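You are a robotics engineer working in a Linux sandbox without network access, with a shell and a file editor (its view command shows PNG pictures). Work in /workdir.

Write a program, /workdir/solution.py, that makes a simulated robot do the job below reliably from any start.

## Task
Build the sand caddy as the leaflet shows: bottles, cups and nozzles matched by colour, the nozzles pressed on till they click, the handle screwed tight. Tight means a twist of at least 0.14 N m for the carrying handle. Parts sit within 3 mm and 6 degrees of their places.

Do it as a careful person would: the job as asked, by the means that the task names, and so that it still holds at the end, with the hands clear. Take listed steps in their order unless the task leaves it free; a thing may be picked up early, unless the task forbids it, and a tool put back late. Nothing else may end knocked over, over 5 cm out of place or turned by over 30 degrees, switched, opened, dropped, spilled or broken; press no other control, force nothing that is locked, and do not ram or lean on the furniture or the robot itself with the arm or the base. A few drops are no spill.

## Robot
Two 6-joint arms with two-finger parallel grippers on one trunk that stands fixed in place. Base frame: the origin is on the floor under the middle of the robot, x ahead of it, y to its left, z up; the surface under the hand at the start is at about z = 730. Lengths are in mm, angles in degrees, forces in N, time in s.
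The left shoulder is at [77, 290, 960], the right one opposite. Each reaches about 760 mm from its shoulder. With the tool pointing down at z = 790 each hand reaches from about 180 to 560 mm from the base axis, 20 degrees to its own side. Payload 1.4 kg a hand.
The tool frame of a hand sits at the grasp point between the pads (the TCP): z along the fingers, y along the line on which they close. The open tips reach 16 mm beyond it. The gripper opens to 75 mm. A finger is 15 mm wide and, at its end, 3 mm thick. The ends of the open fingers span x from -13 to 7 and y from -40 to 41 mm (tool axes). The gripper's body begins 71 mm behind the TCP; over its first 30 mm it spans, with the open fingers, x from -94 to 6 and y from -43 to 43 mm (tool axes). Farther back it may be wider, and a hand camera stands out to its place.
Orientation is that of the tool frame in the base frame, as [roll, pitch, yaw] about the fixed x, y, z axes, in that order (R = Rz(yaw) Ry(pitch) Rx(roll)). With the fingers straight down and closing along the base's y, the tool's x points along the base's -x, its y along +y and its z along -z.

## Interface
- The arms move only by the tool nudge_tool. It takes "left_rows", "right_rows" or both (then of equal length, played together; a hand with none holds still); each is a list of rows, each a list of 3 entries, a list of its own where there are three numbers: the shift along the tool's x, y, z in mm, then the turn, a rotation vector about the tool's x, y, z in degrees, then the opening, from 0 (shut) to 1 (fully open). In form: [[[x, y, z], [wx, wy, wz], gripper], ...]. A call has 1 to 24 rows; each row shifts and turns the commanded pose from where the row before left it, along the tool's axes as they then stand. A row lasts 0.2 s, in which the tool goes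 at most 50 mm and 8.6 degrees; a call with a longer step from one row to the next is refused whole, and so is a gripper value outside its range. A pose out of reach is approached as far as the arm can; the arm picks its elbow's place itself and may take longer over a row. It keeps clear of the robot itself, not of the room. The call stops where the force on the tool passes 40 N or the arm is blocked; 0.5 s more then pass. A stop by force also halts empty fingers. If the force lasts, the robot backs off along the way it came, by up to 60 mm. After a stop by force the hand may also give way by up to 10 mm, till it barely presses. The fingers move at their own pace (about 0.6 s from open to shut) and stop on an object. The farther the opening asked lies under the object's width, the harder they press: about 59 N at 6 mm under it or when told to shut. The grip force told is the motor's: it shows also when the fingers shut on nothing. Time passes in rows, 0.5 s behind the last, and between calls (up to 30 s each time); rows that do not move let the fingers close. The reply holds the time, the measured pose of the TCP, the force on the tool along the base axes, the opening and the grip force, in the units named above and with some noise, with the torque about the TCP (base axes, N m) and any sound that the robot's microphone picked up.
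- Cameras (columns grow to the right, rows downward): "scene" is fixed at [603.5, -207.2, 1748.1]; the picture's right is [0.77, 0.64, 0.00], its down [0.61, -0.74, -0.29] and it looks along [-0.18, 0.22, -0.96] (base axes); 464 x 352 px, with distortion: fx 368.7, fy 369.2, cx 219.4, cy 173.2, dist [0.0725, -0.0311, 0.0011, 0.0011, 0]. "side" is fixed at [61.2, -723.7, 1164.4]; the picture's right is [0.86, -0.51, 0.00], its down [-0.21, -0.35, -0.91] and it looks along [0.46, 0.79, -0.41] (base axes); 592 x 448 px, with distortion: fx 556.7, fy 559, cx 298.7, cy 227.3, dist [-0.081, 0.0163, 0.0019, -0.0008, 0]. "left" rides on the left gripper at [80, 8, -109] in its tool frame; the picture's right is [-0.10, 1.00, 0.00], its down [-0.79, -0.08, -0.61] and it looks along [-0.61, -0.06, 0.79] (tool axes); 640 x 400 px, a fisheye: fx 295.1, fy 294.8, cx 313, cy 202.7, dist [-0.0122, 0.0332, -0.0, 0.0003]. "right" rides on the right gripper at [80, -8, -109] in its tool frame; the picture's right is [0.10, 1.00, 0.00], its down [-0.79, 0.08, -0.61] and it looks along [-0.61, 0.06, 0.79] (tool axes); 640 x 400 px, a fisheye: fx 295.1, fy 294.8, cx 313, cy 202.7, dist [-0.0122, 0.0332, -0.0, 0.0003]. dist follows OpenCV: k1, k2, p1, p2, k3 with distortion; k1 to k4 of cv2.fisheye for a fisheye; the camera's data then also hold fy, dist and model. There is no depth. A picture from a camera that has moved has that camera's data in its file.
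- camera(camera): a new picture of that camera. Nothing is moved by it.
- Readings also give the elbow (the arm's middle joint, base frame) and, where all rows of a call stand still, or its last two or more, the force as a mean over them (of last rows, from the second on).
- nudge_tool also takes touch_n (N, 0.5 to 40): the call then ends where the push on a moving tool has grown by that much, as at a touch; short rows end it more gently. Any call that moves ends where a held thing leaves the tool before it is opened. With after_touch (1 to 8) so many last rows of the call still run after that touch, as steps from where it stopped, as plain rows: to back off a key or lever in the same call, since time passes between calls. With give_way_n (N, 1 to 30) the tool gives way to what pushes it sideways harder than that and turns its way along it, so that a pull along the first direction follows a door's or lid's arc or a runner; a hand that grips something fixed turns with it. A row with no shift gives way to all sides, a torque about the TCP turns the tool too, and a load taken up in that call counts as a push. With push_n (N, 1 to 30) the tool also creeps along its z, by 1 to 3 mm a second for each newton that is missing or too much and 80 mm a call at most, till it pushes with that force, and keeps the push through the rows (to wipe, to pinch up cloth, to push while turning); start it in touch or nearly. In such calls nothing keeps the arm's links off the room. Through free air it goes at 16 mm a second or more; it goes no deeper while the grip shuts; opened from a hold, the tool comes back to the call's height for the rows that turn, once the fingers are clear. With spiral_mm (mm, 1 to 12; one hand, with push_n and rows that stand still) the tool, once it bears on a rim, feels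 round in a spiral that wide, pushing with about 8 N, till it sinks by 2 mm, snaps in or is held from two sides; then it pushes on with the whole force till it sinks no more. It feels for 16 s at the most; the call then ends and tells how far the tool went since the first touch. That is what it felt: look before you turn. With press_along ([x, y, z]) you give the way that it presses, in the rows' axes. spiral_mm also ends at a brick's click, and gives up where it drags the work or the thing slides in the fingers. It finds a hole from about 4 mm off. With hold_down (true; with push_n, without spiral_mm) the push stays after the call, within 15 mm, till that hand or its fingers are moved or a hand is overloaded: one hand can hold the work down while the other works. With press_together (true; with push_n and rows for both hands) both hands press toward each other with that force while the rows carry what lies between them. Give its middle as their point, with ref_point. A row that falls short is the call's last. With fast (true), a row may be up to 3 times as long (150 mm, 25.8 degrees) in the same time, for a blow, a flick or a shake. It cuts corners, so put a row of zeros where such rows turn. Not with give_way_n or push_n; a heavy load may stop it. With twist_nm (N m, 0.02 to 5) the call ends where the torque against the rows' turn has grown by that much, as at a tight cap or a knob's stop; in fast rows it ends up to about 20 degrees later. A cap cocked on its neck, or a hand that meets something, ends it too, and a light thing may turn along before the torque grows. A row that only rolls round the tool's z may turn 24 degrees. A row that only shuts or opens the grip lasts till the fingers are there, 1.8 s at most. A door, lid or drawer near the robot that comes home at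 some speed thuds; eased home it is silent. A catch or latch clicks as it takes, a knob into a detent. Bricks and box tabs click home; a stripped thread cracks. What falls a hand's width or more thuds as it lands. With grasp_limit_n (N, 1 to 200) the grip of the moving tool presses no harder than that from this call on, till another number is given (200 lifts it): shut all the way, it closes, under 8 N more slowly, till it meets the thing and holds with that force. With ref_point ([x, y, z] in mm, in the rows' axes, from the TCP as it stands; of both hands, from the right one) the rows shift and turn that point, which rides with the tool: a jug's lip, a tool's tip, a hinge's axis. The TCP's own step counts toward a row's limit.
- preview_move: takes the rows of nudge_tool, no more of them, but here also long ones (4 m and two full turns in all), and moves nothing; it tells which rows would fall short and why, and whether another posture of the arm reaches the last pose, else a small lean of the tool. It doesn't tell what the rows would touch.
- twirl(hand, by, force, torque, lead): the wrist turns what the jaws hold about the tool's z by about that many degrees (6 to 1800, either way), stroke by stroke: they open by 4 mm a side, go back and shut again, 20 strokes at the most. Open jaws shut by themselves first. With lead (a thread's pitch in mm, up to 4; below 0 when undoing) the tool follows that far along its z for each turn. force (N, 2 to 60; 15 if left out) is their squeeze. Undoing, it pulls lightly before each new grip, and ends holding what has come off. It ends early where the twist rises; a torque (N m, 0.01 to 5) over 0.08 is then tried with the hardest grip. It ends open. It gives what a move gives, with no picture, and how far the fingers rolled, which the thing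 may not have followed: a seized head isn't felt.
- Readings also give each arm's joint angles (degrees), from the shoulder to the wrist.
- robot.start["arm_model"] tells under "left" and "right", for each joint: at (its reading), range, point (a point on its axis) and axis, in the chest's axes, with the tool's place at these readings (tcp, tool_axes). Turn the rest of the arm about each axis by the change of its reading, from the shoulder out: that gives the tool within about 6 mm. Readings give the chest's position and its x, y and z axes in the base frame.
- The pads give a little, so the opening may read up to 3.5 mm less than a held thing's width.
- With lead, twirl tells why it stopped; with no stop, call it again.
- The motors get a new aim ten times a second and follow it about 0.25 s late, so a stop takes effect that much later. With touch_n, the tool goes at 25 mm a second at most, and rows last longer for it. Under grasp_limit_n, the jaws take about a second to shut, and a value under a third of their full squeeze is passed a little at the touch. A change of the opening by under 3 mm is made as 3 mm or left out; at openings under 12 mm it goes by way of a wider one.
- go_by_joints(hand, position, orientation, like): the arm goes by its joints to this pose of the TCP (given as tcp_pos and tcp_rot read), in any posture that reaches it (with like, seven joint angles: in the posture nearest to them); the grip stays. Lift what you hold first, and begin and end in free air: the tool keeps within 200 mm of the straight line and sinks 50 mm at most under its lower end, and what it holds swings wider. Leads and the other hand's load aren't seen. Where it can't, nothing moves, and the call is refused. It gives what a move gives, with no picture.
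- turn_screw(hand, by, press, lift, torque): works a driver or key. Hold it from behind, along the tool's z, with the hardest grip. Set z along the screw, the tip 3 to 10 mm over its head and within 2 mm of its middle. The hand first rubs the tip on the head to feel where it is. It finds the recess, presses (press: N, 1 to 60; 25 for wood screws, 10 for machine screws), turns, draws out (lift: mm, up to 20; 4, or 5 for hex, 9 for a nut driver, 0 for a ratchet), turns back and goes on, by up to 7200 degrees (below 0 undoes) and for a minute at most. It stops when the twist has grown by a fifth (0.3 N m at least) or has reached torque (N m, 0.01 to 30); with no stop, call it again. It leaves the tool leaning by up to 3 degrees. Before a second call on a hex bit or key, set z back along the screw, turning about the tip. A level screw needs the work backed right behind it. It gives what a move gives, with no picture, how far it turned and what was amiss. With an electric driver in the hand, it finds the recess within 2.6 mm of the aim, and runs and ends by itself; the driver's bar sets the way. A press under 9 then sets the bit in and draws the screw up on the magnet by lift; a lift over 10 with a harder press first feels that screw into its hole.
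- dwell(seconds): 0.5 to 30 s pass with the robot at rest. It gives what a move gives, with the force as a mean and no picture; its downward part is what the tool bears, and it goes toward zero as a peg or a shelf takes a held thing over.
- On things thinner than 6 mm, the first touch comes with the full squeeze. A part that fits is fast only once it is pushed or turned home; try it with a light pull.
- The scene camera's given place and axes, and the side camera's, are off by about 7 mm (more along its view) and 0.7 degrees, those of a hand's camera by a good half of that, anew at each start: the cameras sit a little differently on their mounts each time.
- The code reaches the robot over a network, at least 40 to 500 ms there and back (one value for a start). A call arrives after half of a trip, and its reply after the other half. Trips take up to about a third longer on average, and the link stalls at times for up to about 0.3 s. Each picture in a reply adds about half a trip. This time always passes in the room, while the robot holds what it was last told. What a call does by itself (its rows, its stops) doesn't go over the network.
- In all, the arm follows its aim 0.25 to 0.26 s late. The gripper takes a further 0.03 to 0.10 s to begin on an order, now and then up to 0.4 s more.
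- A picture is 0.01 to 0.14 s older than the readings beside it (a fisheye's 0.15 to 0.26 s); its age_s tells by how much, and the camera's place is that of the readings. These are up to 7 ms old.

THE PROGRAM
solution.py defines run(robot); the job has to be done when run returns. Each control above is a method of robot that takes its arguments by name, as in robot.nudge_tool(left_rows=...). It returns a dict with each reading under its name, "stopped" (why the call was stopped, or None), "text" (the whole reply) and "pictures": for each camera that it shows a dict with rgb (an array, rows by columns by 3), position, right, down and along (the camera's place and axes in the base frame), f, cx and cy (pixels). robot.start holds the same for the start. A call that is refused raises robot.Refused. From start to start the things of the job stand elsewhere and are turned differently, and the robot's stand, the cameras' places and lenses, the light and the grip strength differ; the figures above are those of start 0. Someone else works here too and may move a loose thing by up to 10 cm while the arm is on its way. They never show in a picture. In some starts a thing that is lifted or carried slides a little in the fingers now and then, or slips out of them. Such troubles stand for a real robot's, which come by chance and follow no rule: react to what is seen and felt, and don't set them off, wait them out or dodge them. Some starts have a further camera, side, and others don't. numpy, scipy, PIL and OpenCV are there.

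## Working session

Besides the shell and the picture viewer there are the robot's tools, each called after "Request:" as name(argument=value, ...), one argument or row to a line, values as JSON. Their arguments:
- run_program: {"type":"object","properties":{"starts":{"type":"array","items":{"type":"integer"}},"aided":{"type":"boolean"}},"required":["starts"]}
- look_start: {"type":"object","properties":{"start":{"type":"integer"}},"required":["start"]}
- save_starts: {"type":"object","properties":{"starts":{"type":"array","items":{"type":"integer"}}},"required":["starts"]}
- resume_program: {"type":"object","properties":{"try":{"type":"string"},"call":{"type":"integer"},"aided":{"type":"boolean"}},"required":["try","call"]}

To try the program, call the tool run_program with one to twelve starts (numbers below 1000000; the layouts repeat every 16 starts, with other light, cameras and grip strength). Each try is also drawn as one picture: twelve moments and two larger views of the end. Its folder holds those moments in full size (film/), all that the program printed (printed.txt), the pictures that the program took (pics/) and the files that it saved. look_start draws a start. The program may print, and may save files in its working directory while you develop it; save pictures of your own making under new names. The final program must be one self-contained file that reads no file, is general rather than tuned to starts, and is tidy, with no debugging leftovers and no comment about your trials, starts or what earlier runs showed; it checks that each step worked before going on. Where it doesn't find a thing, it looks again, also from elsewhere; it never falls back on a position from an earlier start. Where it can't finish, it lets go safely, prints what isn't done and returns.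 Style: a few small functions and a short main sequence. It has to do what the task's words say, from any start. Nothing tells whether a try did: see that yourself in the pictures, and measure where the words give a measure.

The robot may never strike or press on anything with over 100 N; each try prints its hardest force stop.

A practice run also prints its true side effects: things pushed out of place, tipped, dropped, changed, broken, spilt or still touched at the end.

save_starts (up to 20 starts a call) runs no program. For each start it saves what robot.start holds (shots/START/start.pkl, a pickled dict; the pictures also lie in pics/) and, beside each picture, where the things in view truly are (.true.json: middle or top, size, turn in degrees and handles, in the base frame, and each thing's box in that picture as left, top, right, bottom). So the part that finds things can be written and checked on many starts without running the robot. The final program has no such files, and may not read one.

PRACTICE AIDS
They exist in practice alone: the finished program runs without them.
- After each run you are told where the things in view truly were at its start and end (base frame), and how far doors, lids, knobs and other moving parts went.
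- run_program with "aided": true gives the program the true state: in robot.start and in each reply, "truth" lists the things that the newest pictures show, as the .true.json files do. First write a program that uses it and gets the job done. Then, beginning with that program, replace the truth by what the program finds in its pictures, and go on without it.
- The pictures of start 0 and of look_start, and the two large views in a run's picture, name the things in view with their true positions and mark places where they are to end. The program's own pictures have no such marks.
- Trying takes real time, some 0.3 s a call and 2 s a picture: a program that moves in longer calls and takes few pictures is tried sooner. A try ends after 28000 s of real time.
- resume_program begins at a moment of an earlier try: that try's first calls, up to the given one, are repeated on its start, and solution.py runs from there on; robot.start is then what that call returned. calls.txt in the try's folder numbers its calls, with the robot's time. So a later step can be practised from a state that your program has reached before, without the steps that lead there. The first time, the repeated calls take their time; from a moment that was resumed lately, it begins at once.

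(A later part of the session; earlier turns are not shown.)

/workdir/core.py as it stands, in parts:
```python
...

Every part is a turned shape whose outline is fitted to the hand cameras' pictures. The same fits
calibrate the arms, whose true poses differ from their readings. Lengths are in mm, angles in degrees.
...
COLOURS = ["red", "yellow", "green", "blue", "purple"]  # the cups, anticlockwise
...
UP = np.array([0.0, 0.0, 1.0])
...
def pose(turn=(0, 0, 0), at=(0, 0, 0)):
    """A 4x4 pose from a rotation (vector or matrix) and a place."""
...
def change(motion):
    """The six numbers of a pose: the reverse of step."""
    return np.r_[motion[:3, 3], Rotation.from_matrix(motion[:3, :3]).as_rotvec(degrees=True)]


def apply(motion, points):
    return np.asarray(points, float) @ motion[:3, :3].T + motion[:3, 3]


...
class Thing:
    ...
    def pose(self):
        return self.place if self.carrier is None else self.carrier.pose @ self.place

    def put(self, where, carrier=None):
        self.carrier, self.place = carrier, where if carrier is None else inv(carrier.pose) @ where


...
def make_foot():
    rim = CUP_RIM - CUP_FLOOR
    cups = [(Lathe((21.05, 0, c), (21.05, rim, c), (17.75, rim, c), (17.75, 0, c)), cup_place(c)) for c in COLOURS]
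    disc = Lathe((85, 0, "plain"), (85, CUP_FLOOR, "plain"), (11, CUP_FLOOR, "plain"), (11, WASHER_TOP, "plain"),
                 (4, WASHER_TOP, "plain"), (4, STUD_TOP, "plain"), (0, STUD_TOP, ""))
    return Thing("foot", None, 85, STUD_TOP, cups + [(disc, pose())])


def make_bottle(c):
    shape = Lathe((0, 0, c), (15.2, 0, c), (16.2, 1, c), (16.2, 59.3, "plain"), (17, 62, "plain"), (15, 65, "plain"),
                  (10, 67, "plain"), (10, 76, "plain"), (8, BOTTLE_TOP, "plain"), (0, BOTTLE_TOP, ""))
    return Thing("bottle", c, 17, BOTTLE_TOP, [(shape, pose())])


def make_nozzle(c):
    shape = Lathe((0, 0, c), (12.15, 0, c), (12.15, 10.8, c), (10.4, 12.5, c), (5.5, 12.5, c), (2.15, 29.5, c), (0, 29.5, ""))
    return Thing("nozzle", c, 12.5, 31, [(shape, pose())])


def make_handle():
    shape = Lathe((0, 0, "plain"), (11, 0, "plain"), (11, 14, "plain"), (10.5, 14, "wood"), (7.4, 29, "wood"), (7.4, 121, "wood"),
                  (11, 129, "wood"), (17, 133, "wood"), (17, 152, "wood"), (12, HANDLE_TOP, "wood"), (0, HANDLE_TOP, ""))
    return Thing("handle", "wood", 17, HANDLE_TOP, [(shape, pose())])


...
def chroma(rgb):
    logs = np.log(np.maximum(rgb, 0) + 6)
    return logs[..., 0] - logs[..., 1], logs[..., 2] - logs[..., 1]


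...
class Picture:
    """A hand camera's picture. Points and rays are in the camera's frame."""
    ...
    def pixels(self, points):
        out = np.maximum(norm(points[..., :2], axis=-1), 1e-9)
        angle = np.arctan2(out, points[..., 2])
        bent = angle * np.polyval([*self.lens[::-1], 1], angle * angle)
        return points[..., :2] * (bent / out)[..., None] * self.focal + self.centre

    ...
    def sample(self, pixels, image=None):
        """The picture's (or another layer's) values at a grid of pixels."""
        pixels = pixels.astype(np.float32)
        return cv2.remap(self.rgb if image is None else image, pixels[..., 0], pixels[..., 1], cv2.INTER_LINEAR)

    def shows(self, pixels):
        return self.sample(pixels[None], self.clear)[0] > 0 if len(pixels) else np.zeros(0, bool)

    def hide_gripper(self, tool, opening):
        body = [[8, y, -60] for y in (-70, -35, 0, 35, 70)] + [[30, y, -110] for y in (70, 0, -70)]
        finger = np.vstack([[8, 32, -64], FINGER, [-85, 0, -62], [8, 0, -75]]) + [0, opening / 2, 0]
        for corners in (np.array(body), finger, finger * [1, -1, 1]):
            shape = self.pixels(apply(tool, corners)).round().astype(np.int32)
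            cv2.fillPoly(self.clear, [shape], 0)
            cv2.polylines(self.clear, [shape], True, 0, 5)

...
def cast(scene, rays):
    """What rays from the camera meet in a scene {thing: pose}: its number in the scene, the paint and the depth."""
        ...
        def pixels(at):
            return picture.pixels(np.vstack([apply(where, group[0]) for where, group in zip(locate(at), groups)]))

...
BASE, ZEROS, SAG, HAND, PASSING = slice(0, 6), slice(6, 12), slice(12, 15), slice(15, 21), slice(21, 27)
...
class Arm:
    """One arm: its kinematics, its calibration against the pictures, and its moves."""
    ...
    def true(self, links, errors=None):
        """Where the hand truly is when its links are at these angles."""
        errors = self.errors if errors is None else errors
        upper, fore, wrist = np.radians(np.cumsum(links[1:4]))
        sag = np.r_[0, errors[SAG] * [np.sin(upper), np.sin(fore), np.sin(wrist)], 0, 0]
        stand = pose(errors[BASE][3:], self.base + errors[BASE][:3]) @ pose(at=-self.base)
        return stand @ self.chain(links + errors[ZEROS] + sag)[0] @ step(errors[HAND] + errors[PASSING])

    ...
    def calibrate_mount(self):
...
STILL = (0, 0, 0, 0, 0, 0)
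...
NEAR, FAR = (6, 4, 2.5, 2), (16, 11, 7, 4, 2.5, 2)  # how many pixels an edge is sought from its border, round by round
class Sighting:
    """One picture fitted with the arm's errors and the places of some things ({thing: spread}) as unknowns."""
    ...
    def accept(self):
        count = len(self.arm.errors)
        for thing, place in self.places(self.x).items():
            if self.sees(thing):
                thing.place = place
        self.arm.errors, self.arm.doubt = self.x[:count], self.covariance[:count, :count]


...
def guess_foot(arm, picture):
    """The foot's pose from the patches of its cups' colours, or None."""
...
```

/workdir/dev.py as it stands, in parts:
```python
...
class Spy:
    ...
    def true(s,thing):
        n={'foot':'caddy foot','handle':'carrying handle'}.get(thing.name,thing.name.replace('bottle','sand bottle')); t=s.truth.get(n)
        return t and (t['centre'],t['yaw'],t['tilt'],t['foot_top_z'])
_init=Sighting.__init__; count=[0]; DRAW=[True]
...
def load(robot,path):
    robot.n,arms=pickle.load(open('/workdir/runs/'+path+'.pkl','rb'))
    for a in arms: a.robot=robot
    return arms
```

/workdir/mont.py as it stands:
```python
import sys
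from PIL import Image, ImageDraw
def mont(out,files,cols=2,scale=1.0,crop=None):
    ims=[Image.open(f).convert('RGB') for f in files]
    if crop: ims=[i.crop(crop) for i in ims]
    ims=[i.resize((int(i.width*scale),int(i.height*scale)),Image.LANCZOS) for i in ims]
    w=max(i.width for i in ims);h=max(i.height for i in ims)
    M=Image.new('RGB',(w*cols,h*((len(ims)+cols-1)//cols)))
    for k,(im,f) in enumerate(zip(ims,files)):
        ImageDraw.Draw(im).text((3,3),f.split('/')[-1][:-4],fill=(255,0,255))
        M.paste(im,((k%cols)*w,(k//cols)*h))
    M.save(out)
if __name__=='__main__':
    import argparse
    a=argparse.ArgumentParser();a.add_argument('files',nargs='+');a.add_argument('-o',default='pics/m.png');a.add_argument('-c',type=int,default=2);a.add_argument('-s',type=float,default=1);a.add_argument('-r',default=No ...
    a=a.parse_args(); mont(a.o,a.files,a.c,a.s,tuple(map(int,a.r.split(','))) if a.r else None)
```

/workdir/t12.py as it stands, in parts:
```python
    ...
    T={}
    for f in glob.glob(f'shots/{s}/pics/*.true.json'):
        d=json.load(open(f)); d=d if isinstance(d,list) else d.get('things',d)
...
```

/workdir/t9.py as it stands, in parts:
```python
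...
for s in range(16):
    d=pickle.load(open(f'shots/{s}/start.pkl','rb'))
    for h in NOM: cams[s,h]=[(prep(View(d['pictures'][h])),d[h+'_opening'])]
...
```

```bash
cd /workdir; cat runs/008_start0/dev.txt | cut -c1-260
```

```text
   glide call 2 t 2.8 to [ 300. -330.  970.] miss [-0.65  0.86  0.8 ] dq [ 0.13 -0.43  0.2  -0.05 -0.06  0.07]
   glide call 4 t 6.0 to [406.02  46.82 960.  ] miss [ 0.57 -0.25  0.5 ] dq [ 0.02 -0.18  0.18 -0.3   0.15  0.24]
   fit 1 call 5 foot:0.96/402 moved [] pass [-0.01 -0.   -0.  ] 0.1s
   glide call 6 t 9.2 to [475.05  18.58 860.  ] miss [ 0.63 -0.32  2.19] dq [-0.01 -0.4   0.24 -0.27 -0.02 -0.03]
   fit 2 call 7 foot:0.96/568 moved [] pass [-0.01 -0.15 -0.1 ] 0.1s
   glide call 8 t 12.0 to [495.59  35.6  820.  ] miss [ 1.72 -0.35  0.83] dq [-0.13  0.23 -0.6   0.35 -0.13  0.15]
   fit 3 call 9 foot:0.93/644 moved [] pass [ 0.07  0.05 -0.04] 0.1s
   glide call 10 t 14.9 to [501.21  61.67 860.  ] miss [0.66 0.04 1.42] dq [-0.09 -0.08 -0.16  0.1  -0.16 -0.1 ]
   fit 4 call 11 foot:0.95/573 moved [] pass [-0.09  0.    0.14] 0.1s
errors [19.76 -7.56  0.24  0.16 -0.25 -0.8   0.    0.17  0.56  1.48 -0.06  1.22 -0.01  0.02  0.08  0.34  0.1  -0.15 -0.11  0.1  -0.03 -0.09  0.    0.14  0.01 -0.03 -0.08]
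   glide call 12 t 17.8 to [516.25  23.06 794.59] miss [ 0.97 -0.45 -0.24] dq [-0.03  0.59 -1.09  0.69 -0.03  0.01]
   fit 5 call 13 foot:0.94/665 moved [ 0.17 -0.38  0.03] pass [-0.02  0.05 -0.05] 0.1s
   glide call 14 t 19.6 to [515.99  22.73 764.59] miss [ 0.83 -0.01  1.28] dq [-0.07  0.37 -1.05  0.92 -0.11 -0.1 ]
   glide call 15 t 20.5 to [515.99  22.73 764.59] miss [-1.68  1.07 -2.66] dq [ 0.01  0.31 -0.02  0.24  0.05  0.07]
   glide call 16 t 21.5 to [515.99  22.73 764.59] miss [-0.03  0.05 -2.15] dq [ 0.01  0.22  0.07 -0.26  0.05  0.07]
   glide call 17 t 22.6 to [515.99  22.73 764.59] miss [-0.59  0.16 -2.45] dq [ 0.03  0.1   0.39 -0.45  0.05  0.1 ]
   glide call 18 t 23.5 to [515.99  22.73 764.59] miss [-1.31  0.6  -0.4 ] dq [0.03 0.02 0.02 0.29 0.05 0.1 ]
gripped call 19 t=24.7 left at [514.82  23.25 764.39] head -31.2 tilt 14.7 lead [ 0.24 -0.92 -0.1   0.04  0.27 -0.02] F [ 1.4  0.  -0.3] T [-0.12 -0.01  0.07] open 21.4 59.0
drag call 21 t=27.3 left at [504.93  22.38 763.52] head -29.1 tilt 23.4 lead [ 2.26 -2.03  2.23  8.32 -2.75  1.17] F [10.4 -1.4  0. ] T [-0.15 -0.03  0.05] open 21.4 58.6
    tau/lead [-57.04  54.5  -89.33 -16.16 -13.02  -3.53]
drag call 22 t=28.9 left at [447.95  23.38 764.23] head -31.3 tilt 15.7 lead [ 1.63 -1.6   1.31  9.56 -4.86  1.3 ] F [6.6 1.2 0.5] T [ 0.16 -0.31  0.02] open 21.4 59.3
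    tau/lead [-79.63  45.41 -86.16  -7.7  -13.06 -11.62]
drag call 23 t=30.5 left at [383.8   26.39 764.57] head -31.5 tilt 13.7 lead [ 1.2  -1.4   1.15  8.42 -5.64  1.33] F [ 6.8 -0.4  0.6] T [ 0.22 -0.25  0.02] open 21.4 59.1
    tau/lead [ -82.26   54.31 -114.74   -9.34  -10.27   -9.04]
drag call 24 t=32.1 left at [321.84  27.61 764.71] head -31.6 tilt 13.4 lead [ 1.39 -1.45  1.55  6.97 -5.49  1.89] F [ 9.4 -1.7 -0.7] T [ 0.03 -0.14 -0.03] open 21.4 59.1
    tau/lead [ -85.69   51.45 -114.62  -15.83  -11.07   -6.45]
drag call 25 t=33.6 left at [304.37  26.16 764.91] head -29.9 tilt 16.5 lead [ 2.46 -1.47  1.75  8.14 -7.39  2.21] F [11.6 -1.1  0.3] T [ 0.08 -0.2   0.02] open 21.4 59.2
    tau/lead [ -67.91   68.57 -118.55  -14.65  -12.06   -6.48]
drag call 26 t=35.2 left at [291.62  25.59 765.11] head -30.8 tilt 15.1 lead [ 2.15 -1.04  1.43  8.04 -8.6   1.84] F [8.9 0.2 0.8] T [-0.01 -0.21  0.  ] open 21.4 58.8
    tau/lead [ -65.89   79.16 -103.45  -10.46   -8.88   -7.44]
   !! 27 nudge_tool None ["left hand out of reach, approached as far as the arm can: row 1 (row 1: the arm would meet the robot's body; short by 13.0 mm and 3.0 degrees)"]
relaxed call 27 t=36.0 left at [291.83  25.58 764.8 ] head -30.8 tilt 15.1 lead [0. 0. 0. 0. 0. 0.] F [ 7.   0.3 -1. ] T [ 0.05 -0.18 -0.03] open 21.4 58.9
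   glide call 29 t 39.0 to [269.    30.75 824.96] miss [-24.47   9.01   4.59] dq [-0.08  0.62 -1.41  6.99 -5.08 -0.33]
   glide call 31 t 41.8 to [267.55  56.88 860.  ] miss [-1.37  0.16 -0.89] dq [0.17 0.08 0.11 0.03 0.04 0.25]
   fit 6 call 32 foot:0.93/544 moved [-0.69 -0.15 -0.52] pass [ 0.03 -0.    0.1 ] 0.1s
[300.77  25.49 730.  ] ([295.0, 38.0, 747.0], 26.0, 0, [730.0, 764.0])
   glide call 33 t 44.3 to [271.39  35.46 820.  ] miss [ 1.59  0.9  -0.11] dq [-0.31  0.45 -0.61  0.66  0.04  0.04]
   fit 7 call 34 foot:0.95/541 moved [-0.22 -0.15 -0.12] pass [-0.05 -0.   -0.16] 0.1s
   glide call 35 t 48.1 to [399.81 299.98 960.  ] miss [ 1.92 -1.09 -0.03] dq [ 0.23  0.42 -0.53  0.11  0.2   0.52]
   fit 8 call 36 red bottle:0.26/50 moved [ 0.02  2.26 -0.09] pass [-0. -0. -0.] 0.1s
   fit 9 call 36 red bottle:0.10/58 moved [ 2.47  8.22 -0.39] pass [ 0.   -0.01 -0.02] 0.1s
   fit 10 call 36 red bottle:0.10/58 moved [-4.95 -3.19 -0.1 ] pass [-0.01  0.01 -0.  ] 0.1s
   fit 11 call 36 red bottle:0.66/47 moved [-7.75  4.97 -0.68] pass [-0.01 -0.01 -0.03] 0.1s
red bottle True [562.15 211.55 732.32] ([553.0, 227.0, 772.0], -140.0, 0, [734.0, 811.0])
   fit 12 call 36 yellow bottle:0.17/58 moved [-1.22  1.99 -0.05] pass [-0. -0. -0.] 0.1s
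yellow bottle False False ([553.0, 415.0, 772.0], -65.0, 0, [734.0, 811.0])
   fit 13 call 36 green bottle:0.32/38 moved [-0.13  4.56 -0.04] pass [-0.   -0.01 -0.  ] 0.1s
   fit 14 call 36 green bottle:0.11/56 moved [ 4.29  4.   -0.13] pass [ 0.   -0.01 -0.01] 0.1s
   fit 15 call 36 green bottle:0.65/34 moved [-7.15  1.75 -0.37] pass [-0.01 -0.   -0.01] 0.1s
green bottle True [565.92 305.7  732.63] ([555.0, 321.0, 772.0], -90.0, 0, [734.0, 811.0])
   fit 16 call 36 blue bottle:0.15/46 moved [-6.64  4.21 -0.31] pass [-0.01 -0.01 -0.01] 0.1s
   fit 17 call 36 blue bottle:0.11/56 moved [ 0.45 -0.95 -0.  ] pass [ 0.  0. -0.] 0.1s
blue bottle False False ([295.0, 350.0, 768.0], 129.0, 0, [730.0, 807.0])
   fit 18 call 36 purple bottle:0.12/56 moved [ 2.97  6.75 -0.25] pass [ 0.   -0.01 -0.01] 0.1s
   fit 19 call 36 purple bottle:0.19/62 moved [5.9  1.66 0.03] pass [ 0.01 -0.    0.  ] 0.1s
purple bottle False False ([469.0, 275.0, 772.0], -65.0, 0, [734.0, 811.0])
   glide call 37 t 51.4 to [200.55 319.11 960.  ] miss [-2.52 -0.24  1.02] dq [-0.32 -0.5   0.02  0.57 -0.23 -0.38]
   fit 20 call 38 red bottle:0.00/0 moved [0. 0. 0.] pass [0. 0. 0.] 0.0s
   fit 21 call 38 red bottle:0.05/56 moved [ 4.57  3.21 -0.  ] pass [ 0.01 -0.   -0.  ] 0.1s
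   fit 22 call 38 red bottle:0.16/32 moved [ 3.99  5.35 -0.  ] pass [ 0.01 -0.01 -0.  ] 0.1s
   fit 23 call 38 red bottle:0.12/25 moved [ 3.56  6.97 -0.  ] pass [ 0.   -0.01 -0.  ] 0.1s
red bottle False [562.15 211.55 732.32] ([553.0, 227.0, 772.0], -140.0, 0, [734.0, 811.0])
   fit 24 call 38 yellow bottle:0.09/46 moved [-4.72 -2.45  0.  ] pass [-0.01  0.    0.  ] 0.1s
yellow bottle False False ([553.0, 415.0, 772.0], -65.0, 0, [734.0, 811.0])
   fit 25 call 38 green bottle:0.57/28 moved [-0.32  0.51 -0.02] pass [-0.01 -0.03 -0.01] 0.1s
green bottle True [565.6 306.2 732.6] ([555.0, 321.0, 772.0], -90.0, 0, [734.0, 811.0])
   fit 26 call 38 blue bottle:0.10/58 moved [8.19 3.32 0.15] pass [ 0.01 -0.    0.01] 0.1s
   fit 27 call 38 blue bottle:0.07/56 moved [ 4.52  2.89 -0.02] pass [ 0.01 -0.   -0.  ] 0.1s
   fit 28 call 38 blue bottle:0.07/56 moved [-1.3  -1.88  0.  ] pass [-0.  0.  0.] 0.1s
blue bottle False False ([295.0, 350.0, 768.0], 129.0, 0, [730.0, 807.0])
   fit 29 call 38 purple bottle:0.07/56 moved [ 3.94  3.83 -0.03] pass [ 0.   -0.01 -0.  ] 0.1s
purple bottle False False ([469.0, 275.0, 772.0], -65.0, 0, [734.0, 811.0])
   glide call 39 t 54.0 to [300. 330. 970.] miss [ 0.08  0.16 -0.71] dq [-0.03  0.09  0.09 -0.11 -0.02 -0.11]
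   glide call 40 t 57.0 to [253.44 -38.15 960.  ] miss [ 0.21 -0.85 -2.7 ] dq [-0.03  0.29  0.27 -0.16  0.07 -0.4 ]
   fit 30 call 41 foot:0.99/414 moved [] pass [-0.01  0.02  0.  ] 0.1s
   glide call 42 t 60.1 to [299.43 -18.32 860.  ] miss [-1.55 -0.5  -0.5 ] dq [ 0.14 -0.12  0.29 -0.03  0.   -0.08]
   fit 31 call 43 foot:0.96/556 moved [] pass [-0.1   0.03  0.02] 0.1s
   glide call 44 t 63.0 to [284.33   3.67 820.  ] miss [-1.07 -0.71 -1.93] dq [ 0.14  0.3  -0.05  0.2   0.12 -0.09]
   fit 32 call 45 foot:0.95/620 moved [] pass [-0.02  0.13  0.06] 0.1s
   glide call 46 t 65.8 to [258.87  11.63 860.  ] miss [-1.73  0.01 -0.34] dq [0.37 0.04 0.02 0.18 0.34 0.16]
   fit 33 call 47 foot:0.97/552 moved [] pass [-0.07  0.21 -0.07] 0.1s
errors [ 7.65 -9.03 -1.41  0.03  0.06  0.01  0.    0.12 -0.12  2.26  3.71  1.98 -0.02 -0.02  0.1   0.21  0.12  0.02 -0.15 -0.08  0.02 -0.07  0.21 -0.07  0.01 -0.05  0.  ]
   glide call 48 t 69.4 to [ 399.81 -300.02  960.  ] miss [-0.36 -0.13 -1.3 ] dq [-0.08  0.02  0.28 -0.2  -0.07  0.16]
   fit 34 call 49 red nozzle:1.00/35 moved [ 1.35  0.31 -0.12] pass [ 0. -0. -0.] 0.1s
red nozzle True [ 532.73 -272.38  732.88] ([532.0, -252.0, 749.0], -94.0, 0, [734.0, 765.0])
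   fit 35 call 49 yellow nozzle:1.00/33 moved [ 1.4  -0.37 -0.25] pass [ 0.    0.   -0.01] 0.1s
   fit 36 call 49 yellow nozzle:0.42/33 moved [-0.58 -4.64 -0.28] pass [-0.    0.01 -0.01] 0.1s
yellow nozzle True [ 439.94 -351.48  732.75] ([440.0, -332.0, 749.0], -94.0, 0, [734.0, 765.0])
   fit 37 call 49 green nozzle:1.00/35 moved [0.83 0.74 0.13] pass [ 0.   -0.    0.01] 0.1s
green nozzle True [ 454.99 -182.56  733.13] ([454.0, -163.0, 749.0], -94.0, 0, [734.0, 765.0])
   fit 38 call 49 blue nozzle:1.00/33 moved [0.75 0.16 0.25] pass [ 0.   -0.    0.01] 0.1s
   fit 39 call 49 blue nozzle:0.33/33 moved [-0.99 -1.79 -0.02] pass [-0.  0. -0.] 0.1s
blue nozzle True [ 448.55 -265.96  733.25] ([448.0, -247.0, 749.0], -94.0, 0, [734.0, 765.0])
   fit 40 call 49 purple nozzle:0.92/23 moved [5.45 3.05 0.07] pass [ 0.01 -0.01  0.  ] 0.1s
   fit 41 call 49 purple nozzle:0.37/35 moved [ 2.68 -3.62 -0.09] pass [ 0.    0.01 -0.  ] 0.1s
   fit 42 call 49 purple nozzle:0.30/33 moved [ 3.48 -1.66 -0.02] pass [ 0.  0. -0.] 0.1s
purple nozzle True [ 536.95 -188.26  733.07] ([536.0, -167.0, 749.0], -94.0, 0, [734.0, 765.0])
   fit 43 call 49 handle:0.99/67 moved [ 8.83 -0.57 -0.78] pass [ 0.01  0.   -0.03] 0.1s
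   fit 44 call 49 handle:0.18/108 moved [0.25 1.35 0.46] pass [ 0.   -0.    0.02] 0.1s
handle True [ 524.83 -366.57  732.22] ([525.0, -347.0, 812.0], -94.0, 0, [734.0, 891.0])
   glide call 50 t 72.3 to [ 300. -330.  970.] miss [0.48 1.27 1.02] dq [ 0.37 -0.13 -0.12  0.03  0.13  0.21]
SAVED ready call 50 t 72.3
```

```bash
cd /workdir && python3 mont.py runs/008_start0/fit/{005,011,025,043}.jpg -c 2 -s 0.75 -o pics/m.png
```

```text
(no output)
```

View /workdir/pics/m.png

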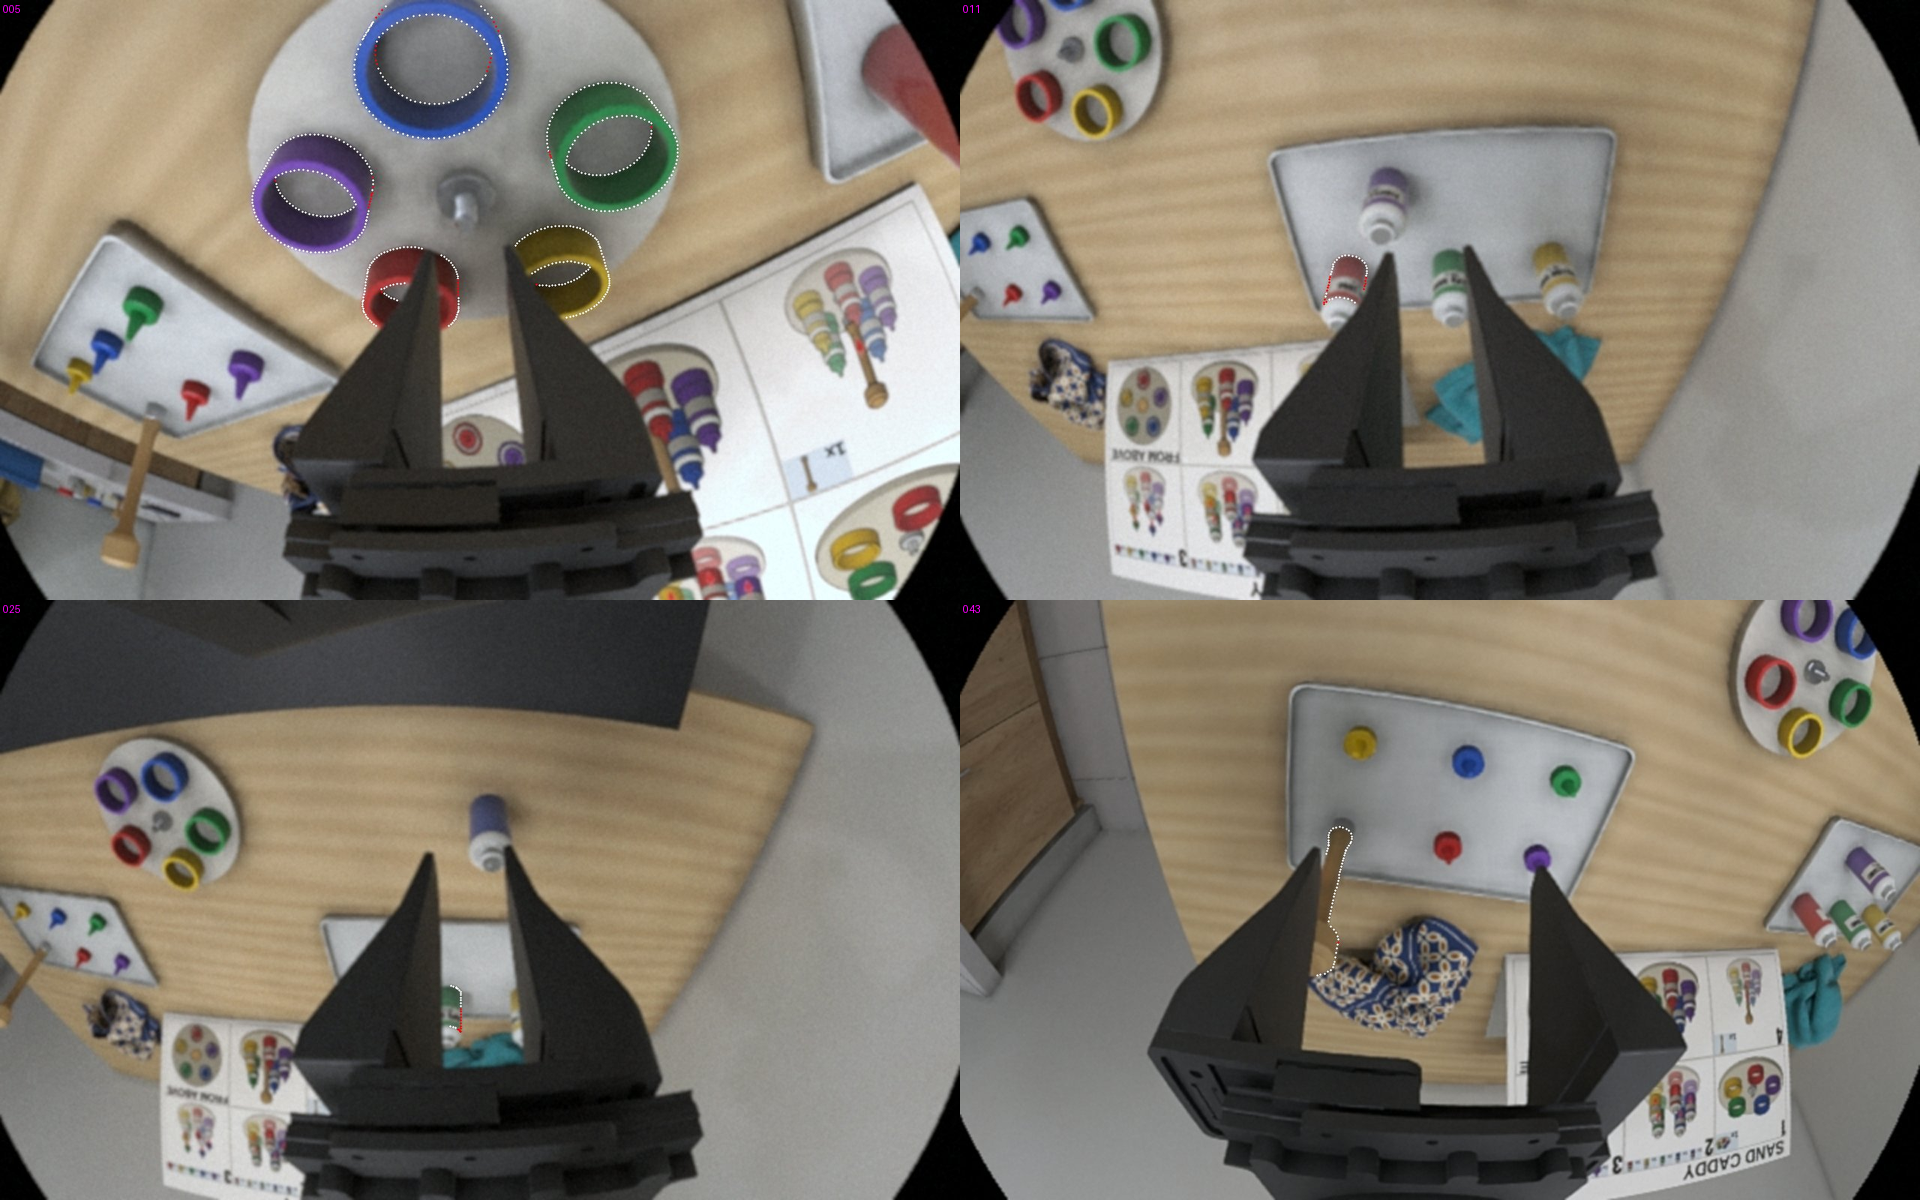

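```bash
cd /workdir && cat > offline.py <<'E'
import pickle,types,json,glob
from core import *
np.set_printoptions(precision=2,suppress=True,linewidth=220)
def truth(s):
    T={}
    for f in glob.glob(f'shots/{s}/pics/*.true.json'):
        d=json.load(open(f)); d=d if isinstance(d,list) else d.get('things',d)
        for t in d: T[t['name']]=t
    return T
def setup(s,side):
    st=pickle.load(open(f'shots/{s}/start.pkl','rb')); T=truth(s)
    foot=make_foot(); B=[make_bottle(c) for c in COLOURS]; N=[make_nozzle(c) for c in COLOURS]; H=make_handle()
    A=Arm(types.SimpleNamespace(start=st),side,[foot,*B,*N,H]); A.calibrate_mount()
    p=Picture(st['pictures'][side]); p.hide_gripper(inv(A.mount),A.opening)
    foot.put(pose((0,0,T['caddy foot']['yaw']-90),(*T['caddy foot']['centre'][:2],730)))
    g=guess_foot(A,p); A.errors[BASE]=change(pose(at=-A.base)@foot.pose@inv(g)@pose(at=A.base))
    Sighting(A,p,{foot:STILL},FAR).accept()
    tp={}
    for t in B+N+[H]:
        d=T.get({'handle':'carrying handle'}.get(t.name,t.name.replace('bottle','sand bottle')))
        if d: tp[t]=pose(at=(*d['centre'][:2],d['foot_top_z'][0]))
    return A,p,foot,B,N,H,tp
E
cat > t14.py <<'E'
from offline import *
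rows=[]; tiles=[]
for s in range(16):
    A,p,foot,B,N,H,tp=setup(s,'left')
    for t in B:
        if t in tp: t.put(tp[t])
    S=Sighting(A,p,{foot:STILL,**{t:(.4,.4,0,0,0,0) for t in B if t in tp}},NEAR); S.accept()
    back=inv(A.pose@A.mount); line=f'{s:2d} '; row=[]
    def stat(pts):
        uv=p.pixels(apply(back,pts)); ok=p.shows(uv)
        if ok.sum()<5: return None
        c=np.median(p.sample(uv[None])[0][ok],0); r,b=chroma(c); return np.degrees(np.arctan2(b,r)),np.hypot(r,b),c.max()
    for t in B:
        st=None; tile=np.zeros((90,90,3),np.uint8)
        if t in tp:
            c=t.pose[:3,3]; v=(A.pose@A.mount)[:3,3]-c; a0=np.arctan2(v[1],v[0])
            pts=np.array([c+[16.2*np.cos(a0+a),16.2*np.sin(a0+a),z] for a in np.linspace(-.8,.8,7) for z in(4,8,12,16)])
            who,_,_=cast({x:back@x.pose for x in B if x in tp},apply(back,pts))
            st=stat(pts[who==[x for x in B if x in tp].index(t)]) if (who==[x for x in B if x in tp].index(t)).any() else None
            u=p.pixels(apply(back,c+UP*38)); tile=np.clip(cv2.getRectSubPix(p.rgb,(90,90),tuple(u.tolist())),0,255).astype(np.uint8)
        row.append(tile)
        line+=' | '+(f'{t.colour[0]} {st[0]:4.0f} {st[1]:.2f} {st[2]:3.0f} m{S.match[t]:.2f}' if st else ' '*21)
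    print(line); tiles.append(np.vstack(row))
cv2.imwrite('pics/m.png',cv2.resize(np.hstack(tiles)[...,::-1],None,fx=1.4,fy=1.4))
E
python3 t14.py
```

```text
 0  | r    1 0.41 106 m0.86 | y  -76 0.51 136 m0.57 |                       | b   95 0.22  86 m0.17 | p   67 0.33  96 m0.52
 1  |                       | y  -75 0.48 128 m0.66 |                       | b  111 0.31  90 m0.81 | p   67 0.34  99 m0.64
 2  | r    0 0.41 122 m0.84 | y  -77 0.46 165 m0.42 | g -147 0.33 112 m0.59 | b  105 0.33 128 m0.65 | p   69 0.31 113 m0.50
 3  |                       | y  -75 0.51 126 m0.67 | g -145 0.40 102 m0.67 | b   94 0.26  86 m0.22 | p   69 0.34  93 m0.55
 4  |                       | y  -75 0.50 132 m0.57 | g -148 0.39  97 m0.64 | b  113 0.36  99 m0.79 | p   69 0.31  96 m0.58
 5  | r    1 0.43  78 m0.88 | y  -77 0.51 103 m0.66 | g -144 0.39  81 m0.56 | b   90 0.29  72 m0.37 | p   71 0.28  79 m0.45
 6  |                       | y  -75 0.50 140 m0.64 | g -146 0.39 105 m0.69 | b   96 0.24  93 m0.23 | p   70 0.37 106 m0.57
 7  | r   -0 0.38  78 m0.89 | y  -78 0.54 102 m0.57 |                       | b   90 0.27  74 m0.20 | p   69 0.32  73 m0.56
 8  | r   -1 0.39 105 m0.82 | y  -74 0.42 118 m0.35 | g -147 0.36  92 m0.65 | b  114 0.34 111 m0.71 | p   70 0.28  99 m0.37
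 9  | r   -2 0.38  96 m0.69 | y  -76 0.52 141 m0.64 | g -143 0.33 102 m0.44 | b  111 0.34 114 m0.59 | p   71 0.28 107 m0.63
10  | r   -0 0.43 108 m0.88 | y  -75 0.48 136 m0.60 |                       | b   86 0.18  82 m0.14 | p   70 0.28 100 m0.55
11  |                       | y  -75 0.48 126 m0.07 | g -147 0.42  84 m0.27 | b   80 0.18  79 m0.04 | p   73 0.23  99 m0.16
12  |                       | y  -75 0.52 141 m0.66 | g -145 0.39 100 m0.73 | b  107 0.36 110 m0.71 | p   67 0.34  98 m0.60
13  | r    0 0.45 113 m0.89 | y  -76 0.49 133 m0.64 |                       | b   97 0.31 103 m0.50 | p   69 0.34  94 m0.56
14  |                       | y  -78 0.51 129 m0.57 |                       | b   89 0.24  76 m0.13 | p   68 0.34 107 m0.67
15  | r    1 0.46 121 m0.64 | y  -76 0.51 148 m0.64 | g -145 0.40 111 m0.64 | b   94 0.28  94 m0.21 | p   69 0.34 106 m0.55
```

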